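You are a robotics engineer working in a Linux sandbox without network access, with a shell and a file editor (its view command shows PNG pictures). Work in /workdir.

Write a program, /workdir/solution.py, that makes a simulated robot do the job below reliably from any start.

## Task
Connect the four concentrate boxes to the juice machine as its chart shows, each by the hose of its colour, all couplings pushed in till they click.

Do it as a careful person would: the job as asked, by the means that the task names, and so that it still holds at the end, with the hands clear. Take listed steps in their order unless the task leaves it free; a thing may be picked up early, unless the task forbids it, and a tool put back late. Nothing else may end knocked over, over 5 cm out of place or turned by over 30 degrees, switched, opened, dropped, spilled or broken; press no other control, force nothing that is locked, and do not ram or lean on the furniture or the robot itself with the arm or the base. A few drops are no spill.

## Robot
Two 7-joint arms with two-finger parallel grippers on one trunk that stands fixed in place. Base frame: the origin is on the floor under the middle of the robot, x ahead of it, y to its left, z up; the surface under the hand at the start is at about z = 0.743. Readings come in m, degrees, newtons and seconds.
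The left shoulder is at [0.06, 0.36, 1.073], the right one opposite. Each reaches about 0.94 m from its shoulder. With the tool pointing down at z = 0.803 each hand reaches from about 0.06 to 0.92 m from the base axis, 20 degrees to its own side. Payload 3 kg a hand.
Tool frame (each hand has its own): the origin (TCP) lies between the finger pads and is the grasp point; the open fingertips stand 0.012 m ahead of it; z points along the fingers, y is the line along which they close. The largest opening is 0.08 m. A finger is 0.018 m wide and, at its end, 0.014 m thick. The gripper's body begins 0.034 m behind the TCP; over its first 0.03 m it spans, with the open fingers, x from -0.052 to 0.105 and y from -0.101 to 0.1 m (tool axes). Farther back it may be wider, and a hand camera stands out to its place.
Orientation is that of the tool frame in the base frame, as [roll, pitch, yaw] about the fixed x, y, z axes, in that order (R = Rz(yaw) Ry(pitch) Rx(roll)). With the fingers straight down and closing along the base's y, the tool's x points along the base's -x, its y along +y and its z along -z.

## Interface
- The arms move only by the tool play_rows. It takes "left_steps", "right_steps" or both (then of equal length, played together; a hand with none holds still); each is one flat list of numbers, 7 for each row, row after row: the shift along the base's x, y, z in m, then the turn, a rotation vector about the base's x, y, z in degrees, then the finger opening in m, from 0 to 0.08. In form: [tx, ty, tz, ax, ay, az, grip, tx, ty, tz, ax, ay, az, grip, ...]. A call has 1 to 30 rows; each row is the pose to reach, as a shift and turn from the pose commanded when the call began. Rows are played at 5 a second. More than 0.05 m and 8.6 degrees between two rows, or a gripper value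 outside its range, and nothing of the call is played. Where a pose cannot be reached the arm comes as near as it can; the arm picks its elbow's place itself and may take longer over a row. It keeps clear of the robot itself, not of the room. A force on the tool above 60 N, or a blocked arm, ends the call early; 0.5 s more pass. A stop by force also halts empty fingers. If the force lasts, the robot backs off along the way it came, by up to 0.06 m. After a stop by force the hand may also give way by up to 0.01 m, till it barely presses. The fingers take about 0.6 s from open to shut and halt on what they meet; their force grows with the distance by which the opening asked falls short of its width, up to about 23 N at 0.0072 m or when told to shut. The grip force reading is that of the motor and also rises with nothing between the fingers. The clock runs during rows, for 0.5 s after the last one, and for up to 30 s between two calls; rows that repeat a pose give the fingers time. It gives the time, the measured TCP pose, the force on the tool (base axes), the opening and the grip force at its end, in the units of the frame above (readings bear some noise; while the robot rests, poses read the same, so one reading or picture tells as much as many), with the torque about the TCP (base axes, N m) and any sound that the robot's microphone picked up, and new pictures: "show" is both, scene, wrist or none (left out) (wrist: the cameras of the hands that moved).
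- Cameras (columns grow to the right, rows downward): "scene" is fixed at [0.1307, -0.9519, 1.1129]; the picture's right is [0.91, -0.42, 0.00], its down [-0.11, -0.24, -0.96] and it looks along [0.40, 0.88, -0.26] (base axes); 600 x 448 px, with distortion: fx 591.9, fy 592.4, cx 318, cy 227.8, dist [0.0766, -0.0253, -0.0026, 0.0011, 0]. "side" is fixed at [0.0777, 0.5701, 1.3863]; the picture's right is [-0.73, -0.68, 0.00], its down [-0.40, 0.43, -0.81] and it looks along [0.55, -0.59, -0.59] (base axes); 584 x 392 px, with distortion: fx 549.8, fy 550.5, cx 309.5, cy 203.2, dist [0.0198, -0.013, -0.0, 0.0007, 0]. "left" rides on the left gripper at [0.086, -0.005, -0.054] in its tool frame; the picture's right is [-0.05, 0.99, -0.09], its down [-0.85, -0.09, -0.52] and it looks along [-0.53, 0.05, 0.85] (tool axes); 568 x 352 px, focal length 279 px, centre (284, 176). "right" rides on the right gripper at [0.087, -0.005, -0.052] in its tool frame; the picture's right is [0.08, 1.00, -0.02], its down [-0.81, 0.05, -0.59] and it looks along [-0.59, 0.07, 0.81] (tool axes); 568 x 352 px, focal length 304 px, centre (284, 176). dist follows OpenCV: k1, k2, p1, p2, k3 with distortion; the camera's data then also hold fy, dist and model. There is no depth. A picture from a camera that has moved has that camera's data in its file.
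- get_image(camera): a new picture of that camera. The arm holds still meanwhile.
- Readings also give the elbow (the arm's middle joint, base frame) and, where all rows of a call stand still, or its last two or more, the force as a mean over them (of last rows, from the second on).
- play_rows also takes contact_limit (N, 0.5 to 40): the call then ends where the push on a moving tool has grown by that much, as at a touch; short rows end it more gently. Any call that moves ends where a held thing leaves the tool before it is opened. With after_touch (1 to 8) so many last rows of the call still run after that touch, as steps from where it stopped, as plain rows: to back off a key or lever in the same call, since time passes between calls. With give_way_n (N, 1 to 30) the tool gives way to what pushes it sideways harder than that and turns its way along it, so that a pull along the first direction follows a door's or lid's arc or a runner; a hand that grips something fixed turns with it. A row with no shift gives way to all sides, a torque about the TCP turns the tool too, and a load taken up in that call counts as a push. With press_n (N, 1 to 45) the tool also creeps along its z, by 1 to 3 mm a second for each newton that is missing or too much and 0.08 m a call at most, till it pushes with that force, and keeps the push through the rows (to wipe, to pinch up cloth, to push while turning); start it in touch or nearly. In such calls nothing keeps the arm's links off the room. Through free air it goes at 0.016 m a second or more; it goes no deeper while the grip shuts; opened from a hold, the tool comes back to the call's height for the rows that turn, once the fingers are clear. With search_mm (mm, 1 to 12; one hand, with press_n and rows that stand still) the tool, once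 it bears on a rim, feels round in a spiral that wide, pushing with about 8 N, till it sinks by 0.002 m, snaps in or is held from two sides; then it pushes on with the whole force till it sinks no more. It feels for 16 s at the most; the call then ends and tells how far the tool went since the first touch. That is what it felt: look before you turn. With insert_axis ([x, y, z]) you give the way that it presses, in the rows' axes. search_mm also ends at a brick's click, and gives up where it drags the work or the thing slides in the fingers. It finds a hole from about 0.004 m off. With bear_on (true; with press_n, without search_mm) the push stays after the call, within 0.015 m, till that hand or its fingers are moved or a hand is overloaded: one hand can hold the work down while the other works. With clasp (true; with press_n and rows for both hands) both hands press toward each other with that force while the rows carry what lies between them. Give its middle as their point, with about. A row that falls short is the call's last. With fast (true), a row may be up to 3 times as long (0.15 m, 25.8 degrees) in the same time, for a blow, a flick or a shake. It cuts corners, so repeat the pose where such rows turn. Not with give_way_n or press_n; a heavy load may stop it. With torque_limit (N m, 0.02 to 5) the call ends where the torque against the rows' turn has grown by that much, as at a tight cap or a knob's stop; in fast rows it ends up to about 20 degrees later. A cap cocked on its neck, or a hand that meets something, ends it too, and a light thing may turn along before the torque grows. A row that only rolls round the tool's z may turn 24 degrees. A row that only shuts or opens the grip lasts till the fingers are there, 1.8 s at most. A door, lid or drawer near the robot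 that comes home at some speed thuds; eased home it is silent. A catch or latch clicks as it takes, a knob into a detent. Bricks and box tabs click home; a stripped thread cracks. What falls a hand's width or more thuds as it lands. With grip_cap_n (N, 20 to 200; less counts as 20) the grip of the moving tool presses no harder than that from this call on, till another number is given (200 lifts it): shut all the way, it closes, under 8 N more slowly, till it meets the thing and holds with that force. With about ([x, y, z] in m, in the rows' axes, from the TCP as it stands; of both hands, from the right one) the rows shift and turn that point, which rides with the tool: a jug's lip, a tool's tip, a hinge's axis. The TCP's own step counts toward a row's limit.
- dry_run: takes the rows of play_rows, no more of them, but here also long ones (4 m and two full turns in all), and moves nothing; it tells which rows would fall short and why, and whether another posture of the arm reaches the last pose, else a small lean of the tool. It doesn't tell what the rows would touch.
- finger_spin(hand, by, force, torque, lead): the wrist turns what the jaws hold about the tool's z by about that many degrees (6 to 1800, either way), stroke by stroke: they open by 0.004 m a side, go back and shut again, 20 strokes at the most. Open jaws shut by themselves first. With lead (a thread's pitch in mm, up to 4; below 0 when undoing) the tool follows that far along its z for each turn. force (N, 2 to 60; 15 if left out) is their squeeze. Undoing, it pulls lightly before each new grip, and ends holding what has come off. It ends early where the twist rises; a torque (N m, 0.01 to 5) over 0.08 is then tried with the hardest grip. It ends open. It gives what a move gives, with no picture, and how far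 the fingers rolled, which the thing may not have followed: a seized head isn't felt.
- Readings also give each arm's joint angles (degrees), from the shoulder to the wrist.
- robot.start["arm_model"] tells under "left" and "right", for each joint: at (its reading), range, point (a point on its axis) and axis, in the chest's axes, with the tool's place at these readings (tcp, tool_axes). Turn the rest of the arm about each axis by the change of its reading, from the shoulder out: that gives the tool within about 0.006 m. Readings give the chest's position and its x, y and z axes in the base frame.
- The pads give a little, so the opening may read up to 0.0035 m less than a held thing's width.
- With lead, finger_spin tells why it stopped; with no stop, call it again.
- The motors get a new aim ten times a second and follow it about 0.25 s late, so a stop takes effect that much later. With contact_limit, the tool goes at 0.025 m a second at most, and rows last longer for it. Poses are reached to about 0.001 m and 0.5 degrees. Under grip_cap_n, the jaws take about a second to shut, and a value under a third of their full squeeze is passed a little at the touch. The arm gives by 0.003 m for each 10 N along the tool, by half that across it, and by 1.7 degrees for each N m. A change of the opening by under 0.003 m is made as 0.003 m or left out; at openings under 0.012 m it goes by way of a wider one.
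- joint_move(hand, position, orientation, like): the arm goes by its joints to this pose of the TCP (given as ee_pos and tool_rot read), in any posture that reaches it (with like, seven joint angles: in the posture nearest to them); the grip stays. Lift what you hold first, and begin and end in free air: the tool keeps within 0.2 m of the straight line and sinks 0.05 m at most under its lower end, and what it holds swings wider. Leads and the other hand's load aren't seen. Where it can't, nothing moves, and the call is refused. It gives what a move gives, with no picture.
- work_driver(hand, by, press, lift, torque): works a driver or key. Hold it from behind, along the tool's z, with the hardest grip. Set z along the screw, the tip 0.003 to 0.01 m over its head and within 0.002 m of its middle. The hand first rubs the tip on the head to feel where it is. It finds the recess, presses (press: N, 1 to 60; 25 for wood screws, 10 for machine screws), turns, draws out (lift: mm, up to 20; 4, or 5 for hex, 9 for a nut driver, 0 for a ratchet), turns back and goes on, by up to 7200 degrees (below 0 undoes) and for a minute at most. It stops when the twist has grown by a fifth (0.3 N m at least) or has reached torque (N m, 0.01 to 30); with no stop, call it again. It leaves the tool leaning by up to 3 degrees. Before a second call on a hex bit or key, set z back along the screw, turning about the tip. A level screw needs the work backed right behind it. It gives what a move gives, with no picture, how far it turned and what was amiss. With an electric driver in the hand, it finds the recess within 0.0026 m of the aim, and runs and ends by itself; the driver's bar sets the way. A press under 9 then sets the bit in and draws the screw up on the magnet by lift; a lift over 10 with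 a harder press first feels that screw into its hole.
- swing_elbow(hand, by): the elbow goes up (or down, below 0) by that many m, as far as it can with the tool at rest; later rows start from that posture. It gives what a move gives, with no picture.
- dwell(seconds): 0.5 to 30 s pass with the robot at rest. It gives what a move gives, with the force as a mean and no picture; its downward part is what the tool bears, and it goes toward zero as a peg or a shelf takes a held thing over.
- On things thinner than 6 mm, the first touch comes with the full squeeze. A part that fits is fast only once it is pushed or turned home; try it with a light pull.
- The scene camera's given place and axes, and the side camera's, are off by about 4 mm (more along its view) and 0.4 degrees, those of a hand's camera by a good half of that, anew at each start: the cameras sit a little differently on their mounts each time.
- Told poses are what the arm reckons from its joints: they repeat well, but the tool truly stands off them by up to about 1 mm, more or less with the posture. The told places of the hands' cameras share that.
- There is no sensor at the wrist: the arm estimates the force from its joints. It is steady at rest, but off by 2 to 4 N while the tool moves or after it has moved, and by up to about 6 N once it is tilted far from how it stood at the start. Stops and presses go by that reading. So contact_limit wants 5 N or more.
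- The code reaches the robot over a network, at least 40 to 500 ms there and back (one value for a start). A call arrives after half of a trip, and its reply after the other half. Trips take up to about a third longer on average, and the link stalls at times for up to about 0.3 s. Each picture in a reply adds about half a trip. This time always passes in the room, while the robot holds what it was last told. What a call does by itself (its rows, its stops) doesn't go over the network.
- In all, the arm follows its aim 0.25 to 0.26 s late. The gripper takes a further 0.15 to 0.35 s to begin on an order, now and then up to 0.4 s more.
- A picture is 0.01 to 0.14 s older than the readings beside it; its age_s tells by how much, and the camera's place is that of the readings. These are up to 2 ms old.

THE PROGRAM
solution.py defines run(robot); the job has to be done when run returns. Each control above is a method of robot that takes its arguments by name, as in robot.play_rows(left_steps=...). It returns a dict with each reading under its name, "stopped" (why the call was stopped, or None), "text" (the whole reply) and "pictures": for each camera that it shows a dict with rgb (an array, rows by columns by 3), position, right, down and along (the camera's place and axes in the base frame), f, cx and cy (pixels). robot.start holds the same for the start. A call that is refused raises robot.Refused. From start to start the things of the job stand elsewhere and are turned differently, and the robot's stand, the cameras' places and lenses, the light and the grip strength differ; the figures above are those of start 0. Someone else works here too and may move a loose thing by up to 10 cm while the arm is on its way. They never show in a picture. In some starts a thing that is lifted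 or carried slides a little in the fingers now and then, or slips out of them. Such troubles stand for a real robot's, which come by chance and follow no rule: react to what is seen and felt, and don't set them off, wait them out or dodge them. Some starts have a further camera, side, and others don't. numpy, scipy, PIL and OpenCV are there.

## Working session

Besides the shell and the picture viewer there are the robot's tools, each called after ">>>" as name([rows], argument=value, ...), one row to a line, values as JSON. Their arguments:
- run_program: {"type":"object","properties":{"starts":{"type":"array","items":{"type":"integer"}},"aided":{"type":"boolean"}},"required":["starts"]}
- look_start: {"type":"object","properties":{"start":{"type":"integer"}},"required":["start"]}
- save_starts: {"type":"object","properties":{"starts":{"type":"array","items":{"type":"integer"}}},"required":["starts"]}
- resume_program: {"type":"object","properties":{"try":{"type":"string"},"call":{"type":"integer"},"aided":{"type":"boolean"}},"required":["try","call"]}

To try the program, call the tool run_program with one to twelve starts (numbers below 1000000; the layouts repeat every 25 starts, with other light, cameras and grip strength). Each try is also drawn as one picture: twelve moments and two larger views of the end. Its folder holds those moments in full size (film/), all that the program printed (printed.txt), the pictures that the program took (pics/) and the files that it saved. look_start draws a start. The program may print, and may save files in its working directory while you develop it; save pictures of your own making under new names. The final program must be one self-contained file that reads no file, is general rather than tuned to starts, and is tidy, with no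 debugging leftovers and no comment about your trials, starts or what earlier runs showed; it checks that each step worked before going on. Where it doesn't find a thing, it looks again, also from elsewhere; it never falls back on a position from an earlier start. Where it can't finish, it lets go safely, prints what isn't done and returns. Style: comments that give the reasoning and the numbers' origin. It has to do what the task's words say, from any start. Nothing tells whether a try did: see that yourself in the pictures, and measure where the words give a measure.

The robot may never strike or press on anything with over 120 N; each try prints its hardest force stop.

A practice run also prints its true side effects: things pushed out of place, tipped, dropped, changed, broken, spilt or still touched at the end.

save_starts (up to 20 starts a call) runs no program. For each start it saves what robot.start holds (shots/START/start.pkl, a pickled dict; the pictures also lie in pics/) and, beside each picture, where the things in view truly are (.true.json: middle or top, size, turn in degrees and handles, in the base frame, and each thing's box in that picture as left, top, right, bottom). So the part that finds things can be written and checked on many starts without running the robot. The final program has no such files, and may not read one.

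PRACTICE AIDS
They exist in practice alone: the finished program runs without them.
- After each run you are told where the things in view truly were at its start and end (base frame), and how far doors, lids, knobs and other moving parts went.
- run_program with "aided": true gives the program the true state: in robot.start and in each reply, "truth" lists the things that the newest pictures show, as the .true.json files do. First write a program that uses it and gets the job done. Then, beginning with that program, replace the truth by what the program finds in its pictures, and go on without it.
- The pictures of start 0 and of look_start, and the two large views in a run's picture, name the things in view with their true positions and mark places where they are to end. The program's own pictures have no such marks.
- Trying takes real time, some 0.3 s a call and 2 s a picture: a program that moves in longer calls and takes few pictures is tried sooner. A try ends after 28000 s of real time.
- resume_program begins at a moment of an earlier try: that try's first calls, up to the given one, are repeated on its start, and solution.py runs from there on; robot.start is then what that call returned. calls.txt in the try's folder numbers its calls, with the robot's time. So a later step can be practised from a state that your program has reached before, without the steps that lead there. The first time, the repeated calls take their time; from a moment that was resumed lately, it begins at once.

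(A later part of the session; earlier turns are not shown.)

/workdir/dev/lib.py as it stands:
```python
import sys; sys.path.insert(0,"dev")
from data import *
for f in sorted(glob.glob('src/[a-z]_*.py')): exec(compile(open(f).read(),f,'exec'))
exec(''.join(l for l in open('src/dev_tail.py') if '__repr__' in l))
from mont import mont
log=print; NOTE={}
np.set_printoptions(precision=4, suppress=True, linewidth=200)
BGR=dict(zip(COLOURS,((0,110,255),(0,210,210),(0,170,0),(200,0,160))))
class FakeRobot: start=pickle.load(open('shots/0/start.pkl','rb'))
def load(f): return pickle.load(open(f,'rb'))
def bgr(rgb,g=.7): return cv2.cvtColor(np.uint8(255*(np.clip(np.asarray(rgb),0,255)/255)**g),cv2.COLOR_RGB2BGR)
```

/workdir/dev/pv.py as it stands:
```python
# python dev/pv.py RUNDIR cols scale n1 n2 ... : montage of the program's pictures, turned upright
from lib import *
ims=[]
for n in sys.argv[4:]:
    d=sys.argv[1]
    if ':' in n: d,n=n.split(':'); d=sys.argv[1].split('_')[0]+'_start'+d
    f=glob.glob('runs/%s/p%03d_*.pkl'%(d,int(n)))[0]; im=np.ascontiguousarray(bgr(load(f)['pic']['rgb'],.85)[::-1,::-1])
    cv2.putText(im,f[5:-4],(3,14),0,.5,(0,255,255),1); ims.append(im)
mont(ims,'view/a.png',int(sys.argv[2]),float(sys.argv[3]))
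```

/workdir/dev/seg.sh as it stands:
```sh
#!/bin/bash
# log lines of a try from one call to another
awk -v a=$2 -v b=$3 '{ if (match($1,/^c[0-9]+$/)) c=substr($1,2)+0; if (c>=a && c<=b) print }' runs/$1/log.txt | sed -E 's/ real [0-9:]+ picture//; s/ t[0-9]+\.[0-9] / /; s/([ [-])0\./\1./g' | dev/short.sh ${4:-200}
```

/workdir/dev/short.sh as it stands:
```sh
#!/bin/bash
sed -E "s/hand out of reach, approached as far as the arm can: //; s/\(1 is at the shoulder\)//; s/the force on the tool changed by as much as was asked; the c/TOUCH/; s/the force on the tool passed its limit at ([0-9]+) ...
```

>>> run_program(starts=[2015,2012,2006,2068,2081,2085,2058,2042,2040,2050,2074,2044])

```text
start 2015: the program ran to its end; ended at 1199 s after 362 calls; force stops 0; side effects: none; picture: runs/073_start2015/film.png
truly, at the start (base frame, m): orange hose middle [0.681, -0.028, 0.756]; orange coupling middle [0.665, 0.258, 0.759], turned 165.0 degrees; orange coupling middle [0.737, -0.308, 0.759], turned 23.0 degrees; green hose middle [0.484, 0.022, 0.754]; green coupling middle [0.487, 0.301, 0.759], turned -17.0 degrees; green coupling middle [0.585, -0.237, 0.759], turned -155.0 degrees; purple hose middle [0.618, -0.12, 0.754]; purple coupling middle [0.575, 0.16, 0.759], turned 14.0 degrees; purple coupling middle [0.724, -0.383, 0.759], turned 105.0 degrees; yellow hose middle [0.678, -0.094, 0.756]; yellow coupling middle [0.75, 0.169, 0.759], turned -174.0 degrees; yellow coupling middle [0.611, -0.357, 0.759], turned -2.0 degrees; apple concentrate box middle [0.842, 0.225, 0.845], turned -69.0 degrees; orange concentrate box middle [0.832, 0.367, 0.845], turned -75.0 degrees; grape concentrate box middle [0.853, -0.245, 0.845], turned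 -77.0 degrees; pineapple concentrate box middle [0.876, -0.472, 0.845], turned -112.0 degrees
truly, at the end (base frame, m): orange hose middle [0.647, 0.18, 0.773]; orange coupling middle [0.752, 0.365, 0.799], turned -120.0 degrees; orange coupling middle [0.776, 0.001, 0.799], turned 36.0 degrees; green hose middle [0.65, 0.047, 0.775]; green coupling middle [0.76, 0.233, 0.8], turned -57.0 degrees; green coupling middle [0.783, -0.115, 0.8], turned -123.0 degrees; purple hose middle [0.644, -0.111, 0.772]; purple coupling middle [0.772, 0.059, 0.799], turned -75.0 degrees; purple coupling middle [0.771, -0.252, 0.799], turned -148.0 degrees; yellow hose middle [0.688, -0.272, 0.783]; yellow coupling middle [0.779, -0.057, 0.799], turned -18.0 degrees; yellow coupling middle [0.805, -0.474, 0.8], turned -126.0 degrees

start 2012: the program ran to its end; ended at 1664 s after 480 calls; force stops 0; side effects: none; picture: runs/073_start2012/film.png
truly, at the start (base frame, m): orange hose middle [0.583, 0.024, 0.742]; orange coupling middle [0.59, 0.304, 0.746], turned -179.0 degrees; orange coupling middle [0.534, -0.256, 0.746], turned 6.0 degrees; green hose middle [0.425, -0.135, 0.743]; green coupling middle [0.454, 0.14, 0.747], turned -83.0 degrees; green coupling middle [0.372, -0.41, 0.746], turned -180.0 degrees; purple hose middle [0.647, -0.15, 0.742]; purple coupling middle [0.661, 0.123, 0.746], turned -175.0 degrees; purple coupling middle [0.542, -0.412, 0.746], turned 122.0 degrees; yellow hose middle [0.484, -0.053, 0.747]; yellow coupling middle [0.488, 0.224, 0.746], turned -38.0 degrees; yellow coupling middle [0.6, -0.294, 0.753], turned -24.0 degrees; grape concentrate box middle [0.726, -0.343, 0.832], turned -92.0 degrees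; apple concentrate box middle [0.766, 0.183, 0.832], turned -88.0 degrees; pineapple concentrate box middle [0.678, -0.489, 0.832], turned -78.0 degrees; orange concentrate box middle [0.753, 0.357, 0.832], turned -108.0 degrees
truly, at the end (base frame, m): orange hose middle [0.596, 0.175, 0.758]; orange coupling middle [0.724, 0.359, 0.787], turned -44.0 degrees; orange coupling middle [0.691, -0.021, 0.787], turned 141.0 degrees; green hose middle [0.603, -0.02, 0.777]; green coupling middle [0.709, 0.19, 0.787], turned -91.0 degrees; green coupling middle [0.681, -0.137, 0.787], turned -94.0 degrees; purple hose middle [0.612, -0.116, 0.778]; purple coupling middle [0.697, 0.036, 0.787], turned -93.0 degrees; purple coupling middle [0.663, -0.291, 0.787], turned -114.0 degrees; yellow hose middle [0.587, -0.231, 0.772]; yellow coupling middle [0.688, -0.079, 0.787], turned 85.0 degrees; yellow coupling middle [0.655, -0.47, 0.787], turned 131.0 degrees

start 2006: the program ran to its end; ended at 1679 s after 480 calls; force stops 1, the hardest at 76 N; side effects: none; picture: runs/073_start2006/film.png
truly, at the start (base frame, m): orange hose middle [0.613, -0.057, 0.749]; orange coupling middle [0.613, 0.229, 0.753], turned 172.0 degrees; orange coupling middle [0.613, -0.343, 0.753], turned 146.0 degrees; green hose middle [0.484, -0.098, 0.751]; green coupling middle [0.418, 0.168, 0.753], turned -9.0 degrees; green coupling middle [0.482, -0.381, 0.753], turned 153.0 degrees; purple hose middle [0.637, -0.143, 0.751]; purple coupling middle [0.68, 0.121, 0.753], turned -163.0 degrees; purple coupling middle [0.589, -0.406, 0.753], turned 104.0 degrees; yellow hose middle [0.498, 0.002, 0.75]; yellow coupling middle [0.501, 0.272, 0.753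], turned -120.0 degrees; yellow coupling middle [0.533, -0.258, 0.754], turned -62.0 degrees; grape concentrate box middle [0.746, -0.248, 0.839], turned -99.0 degrees; pineapple concentrate box middle [0.783, -0.461, 0.839], turned -122.0 degrees; apple concentrate box middle [0.746, 0.27, 0.839], turned -64.0 degrees
truly, at the end (base frame, m): orange hose middle [0.605, 0.229, 0.768]; orange coupling middle [0.71, 0.425, 0.794], turned 86.0 degrees; orange coupling middle [0.711, 0.026, 0.794], turned -56.0 degrees; green hose middle [0.623, 0.047, 0.782]; green coupling middle [0.708, 0.277, 0.794], turned -34.0 degrees; green coupling middle [0.71, -0.09, 0.794], turned -86.0 degrees; purple hose middle [0.589, -0.085, 0.767]; purple coupling middle [0.711, 0.084, 0.794], turned 89.0 degrees; purple coupling middle [0.712, -0.258, 0.794], turned -89.0 degrees; yellow hose middle [0.622, -0.196, 0.775]; yellow coupling middle [0.712, -0.032, 0.794], turned 90.0 degrees; yellow coupling middle [0.711, -0.427, 0.794], turned 89.0 degrees

start 2068: the program ran to its end; ended at 1678 s after 520 calls; force stops 1, the hardest at 74 N; side effects: none; picture: runs/073_start2068/film.png
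truly, at the start (base frame, m): orange hose middle [0.729, -0.055, 0.742]; orange coupling middle [0.759, 0.227, 0.746], turned 170.0 degrees; orange coupling middle [0.74, -0.333, 0.746], turned -176.0 degrees; green hose middle [0.521, -0.265, 0.742]; green coupling middle [0.556, 0.018, 0.746], turned 148.0 degrees; green coupling middle [0.466, -0.546, 0.746], turned 142.0 degrees; purple hose middle [0.651, -0.263, 0.744]; purple coupling middle [0.665, 0.022, 0.747], turned -92.0 degrees; purple coupling middle [0.636, -0.548, 0.746], turned -31.0 degrees; yellow hose middle [0.646, -0.107, 0.742]; yellow coupling middle [0.694, 0.161, 0.746], turned -172.0 degrees; yellow coupling middle [0.542, -0.369, 0.746], turned 164.0 degrees; apple concentrate box middle [0.884, 0.016, 0.832], turned -100.0 degrees; orange concentrate box middle [0.912, 0.202, 0.832], turned -97.0 degrees; pineapple concentrate box middle [0.765, -0.586, 0.832], turned -82.0 degrees; grape concentrate box middle [0.816, -0.443, 0.832], turned -91.0 degrees
truly, at the end (base frame, m): orange hose middle [0.718, 0.001, 0.767]; orange coupling middle [0.847, 0.201, 0.787], turned -72.0 degrees; orange coupling middle [0.806, -0.166, 0.787], turned 92.0 degrees; green hose middle [0.696, -0.07, 0.762]; green coupling middle [0.817, 0.051, 0.787], turned -90.0 degrees; green coupling middle [0.793, -0.281, 0.787], turned 138.0 degrees; purple hose middle [0.67, -0.249, 0.76]; purple coupling middle [0.811, -0.108, 0.787], turned -59.0 degrees; purple coupling middle [0.776, -0.434, 0.787], turned 179.0 degrees; yellow hose middle [0.658, -0.386, 0.76]; yellow coupling middle [0.799, -0.224, 0.787], turned 68.0 degrees; yellow coupling middle [0.761, -0.567, 0.787], turned 171.0 degrees

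start 2081: the program ran to its end; ended at 2219 s after 668 calls; force stops 1, the hardest at 60 N; side effects: ju pineapple box tipped; ju pineapple box was pushed out of place; picture: runs/073_start2081/film.png
truly, at the start (base frame, m): orange hose middle [0.613, -0.057, 0.749]; orange coupling middle [0.613, 0.229, 0.753], turned 172.0 degrees; orange coupling middle [0.613, -0.343, 0.753], turned 140.0 degrees; green hose middle [0.483, -0.097, 0.751]; green coupling middle [0.422, 0.175, 0.753], turned -11.0 degrees; green coupling middle [0.481, -0.381, 0.753], turned 154.0 degrees; purple hose middle [0.624, -0.137, 0.751]; purple coupling middle [0.69, 0.142, 0.753], turned 159.0 degrees; purple coupling middle [0.576, -0.418, 0.753], turned 4.0 degrees; yellow hose middle [0.494, 0.003, 0.75]; yellow coupling middle [0.512, 0.285, 0.753], turned -7.0 degrees; yellow coupling middle [0.524, -0.27, 0.754], turned -70.0 degrees; apple concentrate box middle [0.746, 0.27, 0.839], turned -64.0 degrees; grape concentrate box middle [0.746, -0.248, 0.839], turned -99.0 degrees; orange concentrate box middle [0.753, 0.471, 0.839], turned -29.0 degrees; pineapple concentrate box middle [0.783, -0.461, 0.839], turned -122.0 degrees
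truly, at the end (base frame, m): orange hose middle [0.613, 0.235, 0.768]; orange coupling middle [0.71, 0.447, 0.794], turned 95.0 degrees; orange coupling middle [0.711, 0.026, 0.794], turned -174.0 degrees; green hose middle [0.62, 0.003, 0.792]; green coupling middle [0.667, 0.248, 0.795], turned 112.0 degrees; green coupling middle [0.711, -0.09, 0.794], turned -155.0 degrees; purple hose middle [0.597, -0.055, 0.775]; purple coupling middle [0.711, 0.084, 0.794], turned 80.0 degrees; purple coupling middle [0.699, -0.261, 0.794], turned -92.0 degrees; yellow hose middle [0.615, -0.234, 0.792]; yellow coupling middle [0.711, -0.032, 0.794], turned -167.0 degrees; yellow coupling middle [0.666, -0.494, 0.797], turned 66.0 degrees
Stopped: the four boxes can't be made out.

start 2085: the program ran to its end; ended at 2187 s after 636 calls; force stops 1, the hardest at 60 N; side effects: ju apple a on the floor; ju apple b on the floor; picture: runs/073_start2085/film.png
truly, at the start (base frame, m): orange hose middle [0.612, 0.092, 0.74]; orange coupling middle [0.634, 0.378, 0.744], turned 129.0 degrees; orange coupling middle [0.619, -0.194, 0.744], turned 141.0 degrees; green hose middle [0.46, -0.04, 0.741]; green coupling middle [0.423, 0.242, 0.744], turned 179.0 degrees; green coupling middle [0.513, -0.318, 0.744], turned -168.0 degrees; purple hose middle [0.558, 0.09, 0.74]; purple coupling middle [0.528, 0.365, 0.744], turned -176.0 degrees; purple coupling middle [0.534, -0.193, 0.744], turned 173.0 degrees; yellow hose middle [0.452, 0.054, 0.742]; yellow coupling middle [0.468, 0.339, 0.744], turned 103.0 degrees; yellow coupling middle [0.46, -0.229, 0.745], turned -82.0 degrees; apple concentrate box middle [0.724, 0.262, 0.83], turned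 -88.0 degrees; pineapple concentrate box middle [0.705, -0.342, 0.83], turned -72.0 degrees; grape concentrate box middle [0.765, -0.178, 0.83], turned -71.0 degrees; orange concentrate box middle [0.738, 0.445, 0.83], turned -98.0 degrees
truly, at the end (base frame, m): orange hose middle [0.543, 0.251, 0.761]; orange coupling middle [0.652, 0.426, 0.785], turned 140.0 degrees; orange coupling middle [0.678, 0.077, 0.785], turned 17.0 degrees; green hose middle [0.397, -0.066, 0.001]; green coupling middle [0.176, -0.186, 0.004], turned 91.0 degrees; green coupling middle [0.432, 0.17, 0.004], turned 25.0 degrees; purple hose middle [0.553, -0.044, 0.757]; purple coupling middle [0.674, 0.135, 0.785], turned -30.0 degrees; purple coupling middle [0.68, -0.191, 0.785], turned 73.0 degrees; yellow hose middle [0.565, -0.157, 0.757]; yellow coupling middle [0.681, 0.019, 0.785], turned 45.0 degrees; yellow coupling middle [0.702, -0.3, 0.784], turned 171.0 degrees
Stopped: no further coupling can be found and reached.
Not done: the green hose isn't connected to the machine.
Not done: the green hose isn't connected to the box.

start 2058: the program ran to its end; ended at 1126 s after 319 calls; force stops 0; side effects: none; picture: runs/073_start2058/film.png
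truly, at the start (base frame, m): orange hose middle [0.581, 0.082, 0.746]; orange coupling middle [0.548, 0.365, 0.749], turned 10.0 degrees; orange coupling middle [0.665, -0.19, 0.749], turned -175.0 degrees; green hose middle [0.419, -0.081, 0.745]; green coupling middle [0.476, 0.194, 0.749], turned -113.0 degrees; green coupling middle [0.467, -0.351, 0.749], turned -166.0 degrees; purple hose middle [0.588, -0.04, 0.746]; purple coupling middle [0.525, 0.236, 0.749], turned 41.0 degrees; purple coupling middle [0.664, -0.312, 0.749], turned -162.0 degrees; yellow hose middle [0.453, -0.016, 0.744]; yellow coupling middle [0.441, 0.268, 0.749], turned 178.0 degrees; yellow coupling middle [0.524, -0.284, 0.749], turned -159.0 degrees; grape concentrate box middle [0.76, -0.205, 0.835], turned -81.0 degrees; pineapple concentrate box middle [0.737, -0.433, 0.835], turned -165.0 degrees; apple concentrate box middle [0.767, 0.237, 0.835], turned -85.0 degrees; orange concentrate box middle [0.726, 0.445, 0.835], turned -144.0 degrees
truly, at the end (base frame, m): orange hose middle [0.577, 0.194, 0.761]; orange coupling middle [0.699, 0.359, 0.79], turned -40.0 degrees; orange coupling middle [0.712, 0.051, 0.79], turned -170.0 degrees; green hose middle [0.569, 0.063, 0.763]; green coupling middle [0.682, 0.232, 0.79], turned -80.0 degrees; green coupling middle [0.718, -0.065, 0.789], turned -144.0 degrees; purple hose middle [0.581, -0.058, 0.763]; purple coupling middle [0.709, 0.109, 0.79], turned 6.0 degrees; purple coupling middle [0.706, -0.216, 0.79], turned 81.0 degrees; yellow hose middle [0.61, -0.204, 0.765]; yellow coupling middle [0.715, -0.007, 0.789], turned -4.0 degrees; yellow coupling middle [0.731, -0.388, 0.79], turned -24.0 degrees

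start 2042: the program ran to its end; ended at 1220 s after 363 calls; force stops 0; side effects: none; picture: runs/073_start2042/film.png
truly, at the start (base frame, m): orange hose middle [0.692, 0.07, 0.738]; orange coupling middle [0.684, 0.356, 0.743], turned 131.0 degrees; orange coupling middle [0.744, -0.21, 0.743], turned 159.0 degrees; green hose middle [0.61, -0.212, 0.738]; green coupling middle [0.529, 0.063, 0.743], turned 73.0 degrees; green coupling middle [0.69, -0.487, 0.743], turned 179.0 degrees; purple hose middle [0.651, -0.112, 0.741]; purple coupling middle [0.621, 0.17, 0.743], turned -174.0 degrees; purple coupling middle [0.734, -0.379, 0.743], turned 4.0 degrees; yellow hose middle [0.609, -0.05, 0.738]; yellow coupling middle [0.527, 0.225, 0.743], turned 103.0 degrees; yellow coupling middle [0.697, -0.322, 0.743], turned -174.0 degrees; apple concentrate box middle [0.798, 0.166, 0.829], turned -67.0 degrees; orange concentrate box middle [0.823, 0.376, 0.829], turned -83.0 degrees; grape concentrate box middle [0.861, -0.287, 0.829], turned -90.0 degrees; pineapple concentrate box middle [0.876, -0.477, 0.829], turned -84.0 degrees
truly, at the end (base frame, m): orange hose middle [0.651, 0.16, 0.756]; orange coupling middle [0.735, 0.371, 0.783], turned 59.0 degrees; orange coupling middle [0.781, -0.02, 0.784], turned 164.0 degrees; green hose middle [0.646, -0.012, 0.758]; green coupling middle [0.757, 0.167, 0.784], turned -79.0 degrees; green coupling middle [0.793, -0.136, 0.784], turned -109.0 degrees; purple hose middle [0.665, -0.139, 0.757]; purple coupling middle [0.774, 0.037, 0.784], turned -83.0 degrees; purple coupling middle [0.81, -0.291, 0.784], turned -83.0 degrees; yellow hose middle [0.708, -0.301, 0.77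]; yellow coupling middle [0.787, -0.079, 0.784], turned -19.0 degrees; yellow coupling middle [0.83, -0.496, 0.784], turned -68.0 degrees

start 2040: the program ran to its end; ended at 1133 s after 325 calls; force stops 0; side effects: none; picture: runs/073_start2040/film.png
truly, at the start (base frame, m): orange hose middle [0.672, -0.027, 0.756]; orange coupling middle [0.671, 0.252, 0.759], turned -61.0 degrees; orange coupling middle [0.739, -0.305, 0.759], turned 20.0 degrees; green hose middle [0.473, 0.009, 0.753]; green coupling middle [0.503, 0.266, 0.759], turned -150.0 degrees; green coupling middle [0.584, -0.246, 0.759], turned 109.0 degrees; purple hose middle [0.616, -0.121, 0.754]; purple coupling middle [0.578, 0.159, 0.759], turned 1.0 degrees; purple coupling middle [0.724, -0.383, 0.759], turned 172.0 degrees; yellow hose middle [0.677, -0.091, 0.756]; yellow coupling middle [0.749, 0.168, 0.759], turned -173.0 degrees; yellow coupling middle [0.616, -0.349, 0.759], turned 2.0 degrees; grape concentrate box middle [0.853, -0.245, 0.845], turned -77.0 degrees; apple concentrate box middle [0.842, 0.225, 0.845], turned -69.0 degrees
truly, at the end (base frame, m): orange hose middle [0.647, 0.181, 0.776]; orange coupling middle [0.754, 0.366, 0.799], turned -122.0 degrees; orange coupling middle [0.776, 0.001, 0.8], turned 68.0 degrees; green hose middle [0.65, 0.045, 0.774]; green coupling middle [0.762, 0.231, 0.8], turned -58.0 degrees; green coupling middle [0.783, -0.115, 0.799], turned -149.0 degrees; purple hose middle [0.669, -0.111, 0.779]; purple coupling middle [0.773, 0.059, 0.8], turned -27.0 degrees; purple coupling middle [0.773, -0.256, 0.799], turned -82.0 degrees; yellow hose middle [0.692, -0.274, 0.777]; yellow coupling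 middle [0.779, -0.057, 0.799], turned -84.0 degrees; yellow coupling middle [0.802, -0.49, 0.799], turned 152.0 degrees

start 2050: the program ran to its end; ended at 1134 s after 331 calls; force stops 0; side effects: none; picture: runs/073_start2050/film.png
truly, at the start (base frame, m): orange hose middle [0.599, -0.037, 0.75]; orange coupling middle [0.549, 0.245, 0.752], turned -5.0 degrees; orange coupling middle [0.664, -0.316, 0.752], turned 153.0 degrees; green hose middle [0.581, -0.024, 0.75]; green coupling middle [0.525, 0.256, 0.752], turned 179.0 degrees; green coupling middle [0.679, -0.29, 0.753], turned -63.0 degrees; purple hose middle [0.574, -0.129, 0.747]; purple coupling middle [0.569, 0.156, 0.752], turned 156.0 degrees; purple coupling middle [0.591, -0.412, 0.752], turned 177.0 degrees; yellow hose middle [0.501, -0.23, 0.747]; yellow coupling middle [0.531, 0.053, 0.752], turned 143.0 degrees; yellow coupling middle [0.53, -0.509, 0.752], turned -172.0 degrees; apple concentrate box middle [0.732, 0.131, 0.838], turned -83.0 degrees; orange concentrate box middle [0.746, 0.329, 0.838], turned -46.0 degrees; grape concentrate box middle [0.778, -0.325, 0.838], turned -93.0 degrees
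truly, at the end (base frame, m): orange hose middle [0.6, 0.142, 0.768]; orange coupling middle [0.674, 0.375, 0.793], turned -82.0 degrees; orange coupling middle [0.71, -0.056, 0.793], turned 126.0 degrees; green hose middle [0.591, -0.016, 0.768]; green coupling middle [0.675, 0.133, 0.793], turned 136.0 degrees; green coupling middle [0.72, -0.172, 0.793], turned -118.0 degrees; purple hose middle [0.601, -0.186, 0.762]; purple coupling middle [0.706, 0.001, 0.793], turned -20.0 degrees; purple coupling middle [0.735, -0.344, 0.793], turned 133.0 degrees; yellow hose middle [0.628, -0.332, 0.775]; yellow coupling middle [0.714, -0.115, 0.793], turned 89.0 degrees; yellow coupling middle [0.749, -0.525, 0.793], turned -53.0 degrees

start 2074: the program ran to its end; ended at 1768 s after 445 calls; force stops 0; side effects: none; picture: runs/073_start2074/film.png
truly, at the start (base frame, m): orange hose middle [0.601, -0.027, 0.738]; orange coupling middle [0.6, 0.259, 0.741], turned 170.0 degrees; orange coupling middle [0.577, -0.312, 0.742], turned -99.0 degrees; green hose middle [0.43, -0.19, 0.737]; green coupling middle [0.376, 0.091, 0.741], turned 72.0 degrees; green coupling middle [0.462, -0.475, 0.741], turned 117.0 degrees; purple hose middle [0.556, -0.105, 0.737]; purple coupling middle [0.55, 0.177, 0.741], turned 2.0 degrees; purple coupling middle [0.639, -0.374, 0.741], turned 179.0 degrees; yellow hose middle [0.503, 0.033, 0.737]; yellow coupling middle [0.51, 0.318, 0.741], turned -10.0 degrees; yellow coupling middle [0.516, -0.254, 0.741], turned 172.0 degrees; grape concentrate box middle [0.749, -0.337, 0.827], turned -98.0 degrees; apple concentrate box middle [0.727, 0.14, 0.827], turned -61.0 degrees; pineapple concentrate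 box middle [0.761, -0.516, 0.827], turned -130.0 degrees; orange concentrate box middle [0.733, 0.342, 0.827], turned -133.0 degrees
truly, at the end (base frame, m): orange hose middle [0.568, 0.136, 0.754]; orange coupling middle [0.677, 0.327, 0.782], turned -8.0 degrees; orange coupling middle [0.693, -0.037, 0.782], turned -91.0 degrees; green hose middle [0.563, 0.01, 0.763]; green coupling middle [0.682, 0.174, 0.782], turned -83.0 degrees; green coupling middle [0.698, -0.153, 0.782], turned 165.0 degrees; purple hose middle [0.58, -0.167, 0.756]; purple coupling middle [0.69, 0.021, 0.782], turned 13.0 degrees; purple coupling middle [0.708, -0.34, 0.782], turned -56.0 degrees; yellow hose middle [0.595, -0.307, 0.76]; yellow coupling middle [0.695, -0.096, 0.782], turned 106.0 degrees; yellow coupling middle [0.714, -0.498, 0.782], turned 177.0 degrees

start 2044: the program ran to its end; ended at 1493 s after 410 calls; force stops 0; side effects: none; picture: runs/073_start2044/film.png
truly, at the start (base frame, m): orange hose middle [0.679, 0.078, 0.752]; orange coupling middle [0.605, 0.348, 0.756], turned -164.0 degrees; orange coupling middle [0.667, -0.202, 0.756], turned 2.0 degrees; green hose middle [0.468, -0.012, 0.752]; green coupling middle [0.453, 0.274, 0.756], turned 91.0 degrees; green coupling middle [0.467, -0.299, 0.756], turned 127.0 degrees; purple hose middle [0.601, -0.082, 0.752]; purple coupling middle [0.643, 0.2, 0.756], turned 65.0 degrees; purple coupling middle [0.58, -0.364, 0.756], turned 174.0 degrees; yellow hose middle [0.576, -0.033, 0.752]; yellow coupling middle [0.591, 0.243, 0.756], turned 170.0 degrees; yellow coupling middle [0.499, -0.305, 0.756], turned 154.0 degrees; apple concentrate box middle [0.789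, 0.185, 0.842], turned -111.0 degrees; orange concentrate box middle [0.824, 0.376, 0.842], turned -48.0 degrees; grape concentrate box middle [0.793, -0.34, 0.842], turned -94.0 degrees; pineapple concentrate box middle [0.745, -0.507, 0.842], turned -124.0 degrees
truly, at the end (base frame, m): orange hose middle [0.628, 0.141, 0.771]; orange coupling middle [0.754, 0.327, 0.797], turned -70.0 degrees; orange coupling middle [0.732, -0.028, 0.797], turned 44.0 degrees; green hose middle [0.626, 0.052, 0.776]; green coupling middle [0.745, 0.178, 0.797], turned 86.0 degrees; green coupling middle [0.723, -0.144, 0.797], turned 86.0 degrees; purple hose middle [0.61, -0.142, 0.771]; purple coupling middle [0.735, 0.03, 0.797], turned -17.0 degrees; purple coupling middle [0.712, -0.341, 0.797], turned 76.0 degrees; yellow hose middle [0.622, -0.3, 0.776]; yellow coupling middle [0.728, -0.086, 0.797], turned -18.0 degrees; yellow coupling middle [0.701, -0.521, 0.797], turned 170.0 degrees
```

```bash
cd /workdir; dev/sum.sh 073 | sed -E 's/ real [0-9:]*//g; s/( -)+ / /g; s/ elbow reach[0-9]+!//g; s/raised/r/g; s/  untwist.*//' | cut -c1-1000;  S=.0031 python dev/top.py 073_start2081 1 20 4
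```

```text
== runs/073_start2006
Po Pp Po Py Pg Py | c83 pm Rfree | c100 ob Lrake | c116 ob Lfree | c133 gm R + | c159 om Lrake TAKE! | c176 om Rfree | c196 om Lrake | c212 pb Rfree TAKE! | c229 pm R + | c254 om R r5 + | c280 yb Rfree | c296 ym R + | c320 ob L + | c347 gb Rfree | c365 gb L + | c391 yb Rfree | c408 yb R OVER427! regrip | c450 pb R +
== runs/073_start2012
Pg Py Po Pp | c49 pm Rfree | c67 pm Rfree | c84 yb Rfree | c100 gb Rfree | c117 ob Lfree | c135 om L + | c158 pm L r5 + | c180 ob L + | c204 yb Rfree | c221 pb R r5 + | c245 ym L r5 NONE! | c268 gm L r6 regrip NONE! | c321 gm L r5 NONE! | c353 gm L r5 + unseen {green/machine, purple/box} unseen {green/machine} | c382 ym R + | c405 gb Lfree | c423 gb R + | c449 yb R elbow +
== runs/073_start2015
Po Pp Pg Py Pp | c60 yb Rfree | c77 ob Lrake | c93 ob Lfree | c111 ym Rfree | c128 pm R r6 + | c153 pb Rfree | c170 pb R + | c197 om L r5 + | c223 ym R + | c248 gm R r5 + | c272 ob L + | c300 gb L + | c329 yb R +
== runs/073_start2040
Po Py Pg Pp | c50 yb Rfree | c67 ob Lrake | c83 ob Lfree | c100 ym Rfree | c118 pm R + | c140 ym R + | c163 om L r4 + | c185 gm R r4 + | c206 ob L + | c230 gb L + | c255 yb R + | c279 pb Rfree | c295 pb R +
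== runs/073_start2042
Pg Pp Py | c42 ob Lrake | c58 om Rrake | c74 om R r5 + | c97 ob Lfree | c114 pm Lfree | c133 pm R + | c156 yb Rfree | c173 gb Lfree TAKE! | c190 gm R + | c214 gb Rfree | c231 gb L r5 + | c256 ym R + | c279 ob L + | c305 yb R + | c333 pb R +
== runs/073_start2044
Po Py Pg Pp Pg Po | c73 om Rrake | c89 om Rrake | c105 gm Rfree | c121 gm R + | c146 pm L r4 + | c172 om L r5 + | c198 yb Rfree | c216 ym Lfree | c233 gb Lfree | c251 ym R + | c276 ob L + | c303 gb Lfree | c320 gb L + | c347 yb R + | c375 pb R r4 +
== runs/073_start2050
Po Py Pg Pp | c59 gm Rrake | c75 gm Rrake | c92 pm R r5 + | c118 pb R + | c146 ob Lfree | c164 gm R + | c190 om L r5 + | c215 ym R r5 + | c242 ob L + | c270 gb L + | c298 yb R +
== runs/073_start2058
Po Py Pg Py Pp | c66 ob Lfree | c83 pm R r5 + | c107 om R + | c130 yb Rfree | c148 gb Lfree | c165 gm R + | c189 gb L elbow + | c217 ym R + | c239 ob L + | c266 yb R + | c290 pb R r7 +
== runs/073_start2068
Pg Pp Po Pp Py | c59 ob Lrake | c75 om Rfree | c92 gb Lfree | c110 gm R + | c135 om Rrake | c151 om R r5 + | c176 gb R + | c205 pm R TAKE! | c222 pm R TAKE! | c239 pm R r6 + | c265 yb Rfree | c282 ym R + | c306 yb R + | c332 pb R + | c360 ob Rfree TAKE! | c378 ob Rfree | c398 ob Rrake TAKE! | c415 ob Rrake TAKE! | c433 ob Rfree | c451 ob L r5 NONE! Pg | c486 ob L OVER503! +
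== runs/073_start2074
Po Py Po Py Pg Pp | c76 pm R + | c102 ob Lrake | c118 gm R + | c143 ob Lfree | c160 om L r4 + | c186 yb Rfree | c203 ym R + | c228 ob L + | c256 gb Lfree | c276 gb Lfree | c295 gb Lfree | c314 gb Rfree hooked | c336 gb R + | c366 yb R + | c393 pb Rfree hooked | c413 pb R +
== runs/073_start2081
Po Pp reach16! bend [-12.8, 66.3, -8.2, 26.4, 15.7, 85.9, -82.3] reach18! OVER22! Po Pp Po Pp Pg Py Pg Py Pg Py Po Pg Pg Pg Pg Pg Pg | c206 pm Lrake | c222 ob Lfree | c239 gm R + | c264 om L TAKE! slip272! | c279 om R TAKE! | c296 om Lrake | c313 pm Rfree | c330 pm Lrake | c346 pm Rfree | c363 pm L r5 + | c386 ob Lfree | c403 pb R r8 NONE! | c429 om L TAKE! | c447 yb Rfree | c464 ym R r2 + | c488 pb R r5 + | c513 yb R + slip529! hooked hooked hooked hooked hooked | c549 om L + | c572 ob Lfree | c588 ob L + | c614 gb Lrake | c630 gb R r5 +
== runs/073_start2085
Po Pp Pg Py Pp Py Py OVER62! Py Pp hooked hooked hooked Pp Py Py Pp Pp Pp Pp Pp | c173 ob Rfree | c191 ob Lfree | c207 om R TAKE! | c224 om R + | c248 ob L elbow + | c279 pb Rfree | c296 pm L r6 + | c322 yb Rfree | c340 gb Lfree | c357 yb Rfree | c375 ym R + | c401 gb Lfree | c418 gb Lfree | c435 gm Lfree | c455 yb Rfree TAKE! | c472 yb Lfree slip485! | c489 yb Lfree | c506 yb R + | c536 pb R r6 NONE! | c570 pb R r6 + | c598 none | c604 none | c610 none | c616 none | c622 none | c628 none | c634 none
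```

View /workdir/view/a.png

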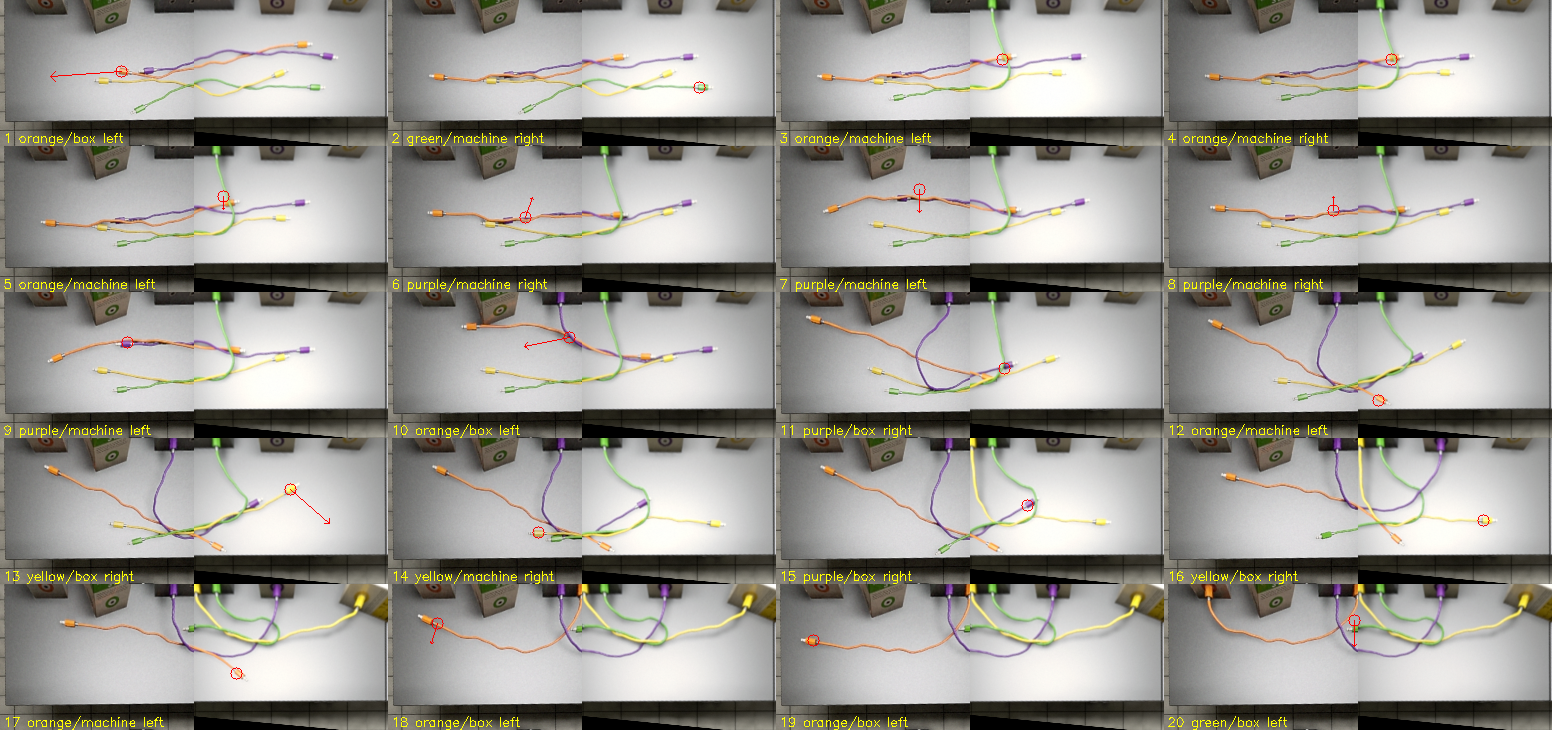

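```bash
cd /workdir && dev/seg.sh 073_start2081 523 547 170 | grep -v "^ c[0-9]* l " ; grep -E "^(plan|boxes)" runs/073_start2081/log.txt | sed -E 's/([ [-])0\./\1./g; s/h[0-9]+ //g' | cut -c1-140 | tail -22
```

```text
 c523 r [-.0568 -.4627 .0714] -4 30 -0 F [.9,.4,-2.2] g .017 J 18 41 -12 -47 {cl11} 
NOTE elbow
 c524 r [-.0566 -.4622 .0712] -4 30 -0 F [.8,.3,-3.2] g .017 J 18 41 -12 -47 ['right row 1']
 c525 r [-.0554 -.4622 .0571] -4 30 -0 F [.4,-.6,-.5] g .017 J 19 40 -14 -47 {cl11} 
 c526 r [-.0391 -.4632 .0561] -4 30 -0 F [-.1,.3,-1.1] g .017 J 15 40 -11 -46 {cl7} TOUCH 
 c527 r [-.0284 -.4628 .057 ] -4 28 0 F [.3,-1.0,-4.0] g .017 J 8 41 -6 -44 {pr18,se6} SANK; the comm ['went: [.0071,.0,.0007]']
 depth [.0121 .0015 .0005] False slack .0000
 c528 r [-.0236 -.4662 .0594] -4 31 -0 F [3.3,-22.8,26.3] g .0362 J 14 40 -11 -45 MISS .004 ['heard: snap']
 depth [ .0171 -.0015 .0029] True slack .0000
plug yellow/box CLICK
 c529 r [-.0251 -.468 .0626] -6 34 -2 F [-4.1,3.0,-7.9] g .0 J 15 40 -16 -44 the held thing left the tool; the commanded pose is now the 
 c530 r [-.0269 -.4666 .0595] -7 34 -1 F [-5.1,2.2,-7.2] g .034 J 16 40 -17 -44 
 c531 r [-.0402 -.4702 .0736] -6 33 -1 F [-3.5,-.9,-9.6] g .034 J 17 39 -16 -44 {cl11} TOUCH 
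 c532 r [-.0399 -.4696 .0741] -6 33 -1 F [-3.1,1.2,-9.4] g .034 J 17 39 -15 -44 
 c533 r [-.0466 -.4697 .0734] -6 24 -1 F [-1.2,-1.1,-10.5] g .034 J -4 44 1 -41 {cl11} TOUCH 
 c534 r [-.0461 -.4692 .0751] -6 23 -0 F [-.1,-.4,-9.4] g .034 J -7 43 3 -40 {cl7} TOUCH 
NOTE hooked
 c535 r [-.0482 -.4699 .0784] -6 22 -0 F [.2,-1.5,-9.0] g .034 J -10 41 6 -37 {cl9} TOUCH 
NOTE hooked
 c536 r [-.0493 -.4706 .0878] -6 19 0 F [-.8,-.7,-8.9] g .034 J -15 38 11 -34 {cl11} TOUCH 
NOTE hooked
 c537 r [-.052 -.4716 .094 ] -6 15 0 F [-2.0,-1.1,-7.7] g .034 J -20 33 18 -29 {cl11} TOUCH 
NOTE hooked
 c538 r [-.0667 -.4716 .0779] -6 14 1 F [-.6,-1.9,-11.6] g .034 J -18 35 17 -31 {cl11} TOUCH 
 c539 r [-.0928 -.4721 .1062] -6 1 -1 F [4.5,-5.7,-11.5] g .0338 J -29 20 35 -18 {cl11} TOUCH 
 c540 r [-.0926 -.469 .1509] -6 -0 -0 F [7.3,-1.8,-16.1] g .034 J -31 16 41 -16 {cl11} TOUCH 
NOTE hooked
 c541 r [-.0771 -.4701 .0783] -6 -0 1 F [.7,-1.3,1.7] g .034 J -25 23 36 -20 MISS .004 {cl11} 
 c542 r [-.1147 -.4698 .1301] -6 0 0 F [1.9,-1.3,-1.6] g .034 J -29 17 36 -18 {cl11} 
 c543 r [-.1148 -.4699 .1299] -25 -0 -0 F [.6,-.1,-.1] g .0799 J -33 20 37 0 {cl11} 
 c544 r [-.1149 -.4708 .1297] -5 -0 -0 F [1.1,-.8,-.3] g .0799 J -30 17 37 -18 {cl11} 
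 c545 r [-.2308 -.47 .4002] -6 -0 -0 F [1.7,-1.5,-.4] g .0799 J -31 -13 72 2 {cl11} 
 c546 r [-.2506 -.4701 .4002] -6 -0 -0 F [2.0,-1.7,-.5] g .0799 J -30 -14 73 3 {cl11} 
 c547 r [-.2815 -.2646 .4368] 0 -7 0 F [.9,-.1,-.3] g .0799 J -13 -3 85 18 
boxes .89 .068 .446 0 | .91 .014 .282 20 | .94 .071 -.259 -1 | .88 .080 -.471 -4
plan orange z8* n7 > .082 .442 -1 ; green z17 n22 > .079 .303 1
boxes .89 .069 .446 0 | .92 .014 .282 20 | .94 .071 -.259 -1 | .88 .080 -.471 -4
plan green z17 n22 > .079 .303 1
boxes .89 .069 .446 0 | .92 .014 .283 19 | .90 .070 -.258 -1 | .87 .080 -.471 -5
plan green z18 n23 > .077 .329 2
boxes .89 .069 .447 0 | .91 .014 .284 19 | .94 .071 -.259 -1 | .88 .080 -.471 -4
plan green z17 n21 > .079 .302 2
boxes .89 .069 .446 0 | .91 .014 .285 17 | .94 .071 -.258 -1 | .88 .080 -.471 -4
plan green z8* n7 > .027 .293 17 ; green z17 n19 > .081 .310 1
boxes .90 .070 .447 0 | .92 .018 .285 18 | .93 .071 -.259 -1 | .89 .080 -.471 -4
plan green z18 n21 > .079 .316 0
boxes .89 .069 .446 0 | .91 .017 .286 18 | .93 .071 -.259 -1 | .89 .080 -.471 -4
plan green z8* n7 > .029 .294 19 ; green z17 n20 > .081 .318 1
boxes .89 .069 .446 0 | .90 .022 .286 20 | .94 .071 -.258 -1 | .88 .080 -.471 -4
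boxes .90 .071 .447 0 | .92 .023 .286 20 | .94 .072 -.259 -1 | .88 .081 -.472 -4
boxes .89 .071 .447 0 | .91 .023 .286 20 | .93 .072 -.258 -1 | .87 .082 -.473 -4
boxes .89 .071 .447 0 | .90 .023 .286 20 | .93 .072 -.258 -1 | .87 .082 -.473 -4
boxes .89 .071 .447 0 | .91 .023 .286 20 | .92 .072 -.258 -1 | .89 .082 -.472 -4
boxes .90 .071 .448 -1 | .93 .024 .284 21 | .93 .072 -.259 -1
boxes .89 .071 .448 0 | .91 .023 .284 21 | .93 .071 -.258 -1
boxes .88 .070 .446 -1 | .90 .023 .283 21 | .90 .073 -.257 -1 | .48 -.094 -.612 -22
```

```bash
cd /workdir && grep -E "c(51[3-9]|54[89]) real" runs/073_start2081/log.txt; ls runs/073_start2081/film | head -20; sed -n 527,530p runs/073_start2081/calls.txt | cut -c1-400; grep -E "^  c528 " runs/073_start2081/log.txt | cut -c1-300
```

```text
  c513 real 14:27:30 picture p092_right
  c515 real 14:27:37 picture p093_right
  c517 real 14:27:39 picture p094_right
  c548 real 14:30:25 picture p095_left
  c549 real 14:30:26 picture p096_right
00_0s.png
01_76s.png
02_131s.png
03_223s.png
04_353s.png
05_506s.png
06_797s.png
07_1046s.png
08_1305s.png
09_1623s.png
10_1897s.png
11_2219s.png
527 1770.9 s play_rows
528 1772.9 s play_rows
529 1774.4 s play_rows
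530 1776.2 s play_rows
  c528 t1772.9 r [-0.0236 -0.4662  0.0594] -4 31 -0 F [3.3, -22.8, 26.3] g 0.0362 J 14 40 -11 -45 MISS 0.004   ['heard: snap']
```

```bash
cd /workdir && python dev/pv.py 073_start2081 3 0.95 93 94 96 && python - <<'EOF'
import cv2,numpy as np
a=cv2.imread('/workdir/view/a.png'); b=cv2.imread('/workdir/runs/073_start2081/film/10_1897s.png')
s=a.shape[0]*1.2/b.shape[0]; b=cv2.resize(b,None,fx=s,fy=s)
out=np.zeros((a.shape[0]+b.shape[0],max(a.shape[1],b.shape[1]),3),np.uint8); out[:a.shape[0],:a.shape[1]]=a; out[a.shape[0]:,:b.shape[1]]=b
cv2.imwrite('/workdir/view/a.png',out)
EOF
```

```text
(no output)
```

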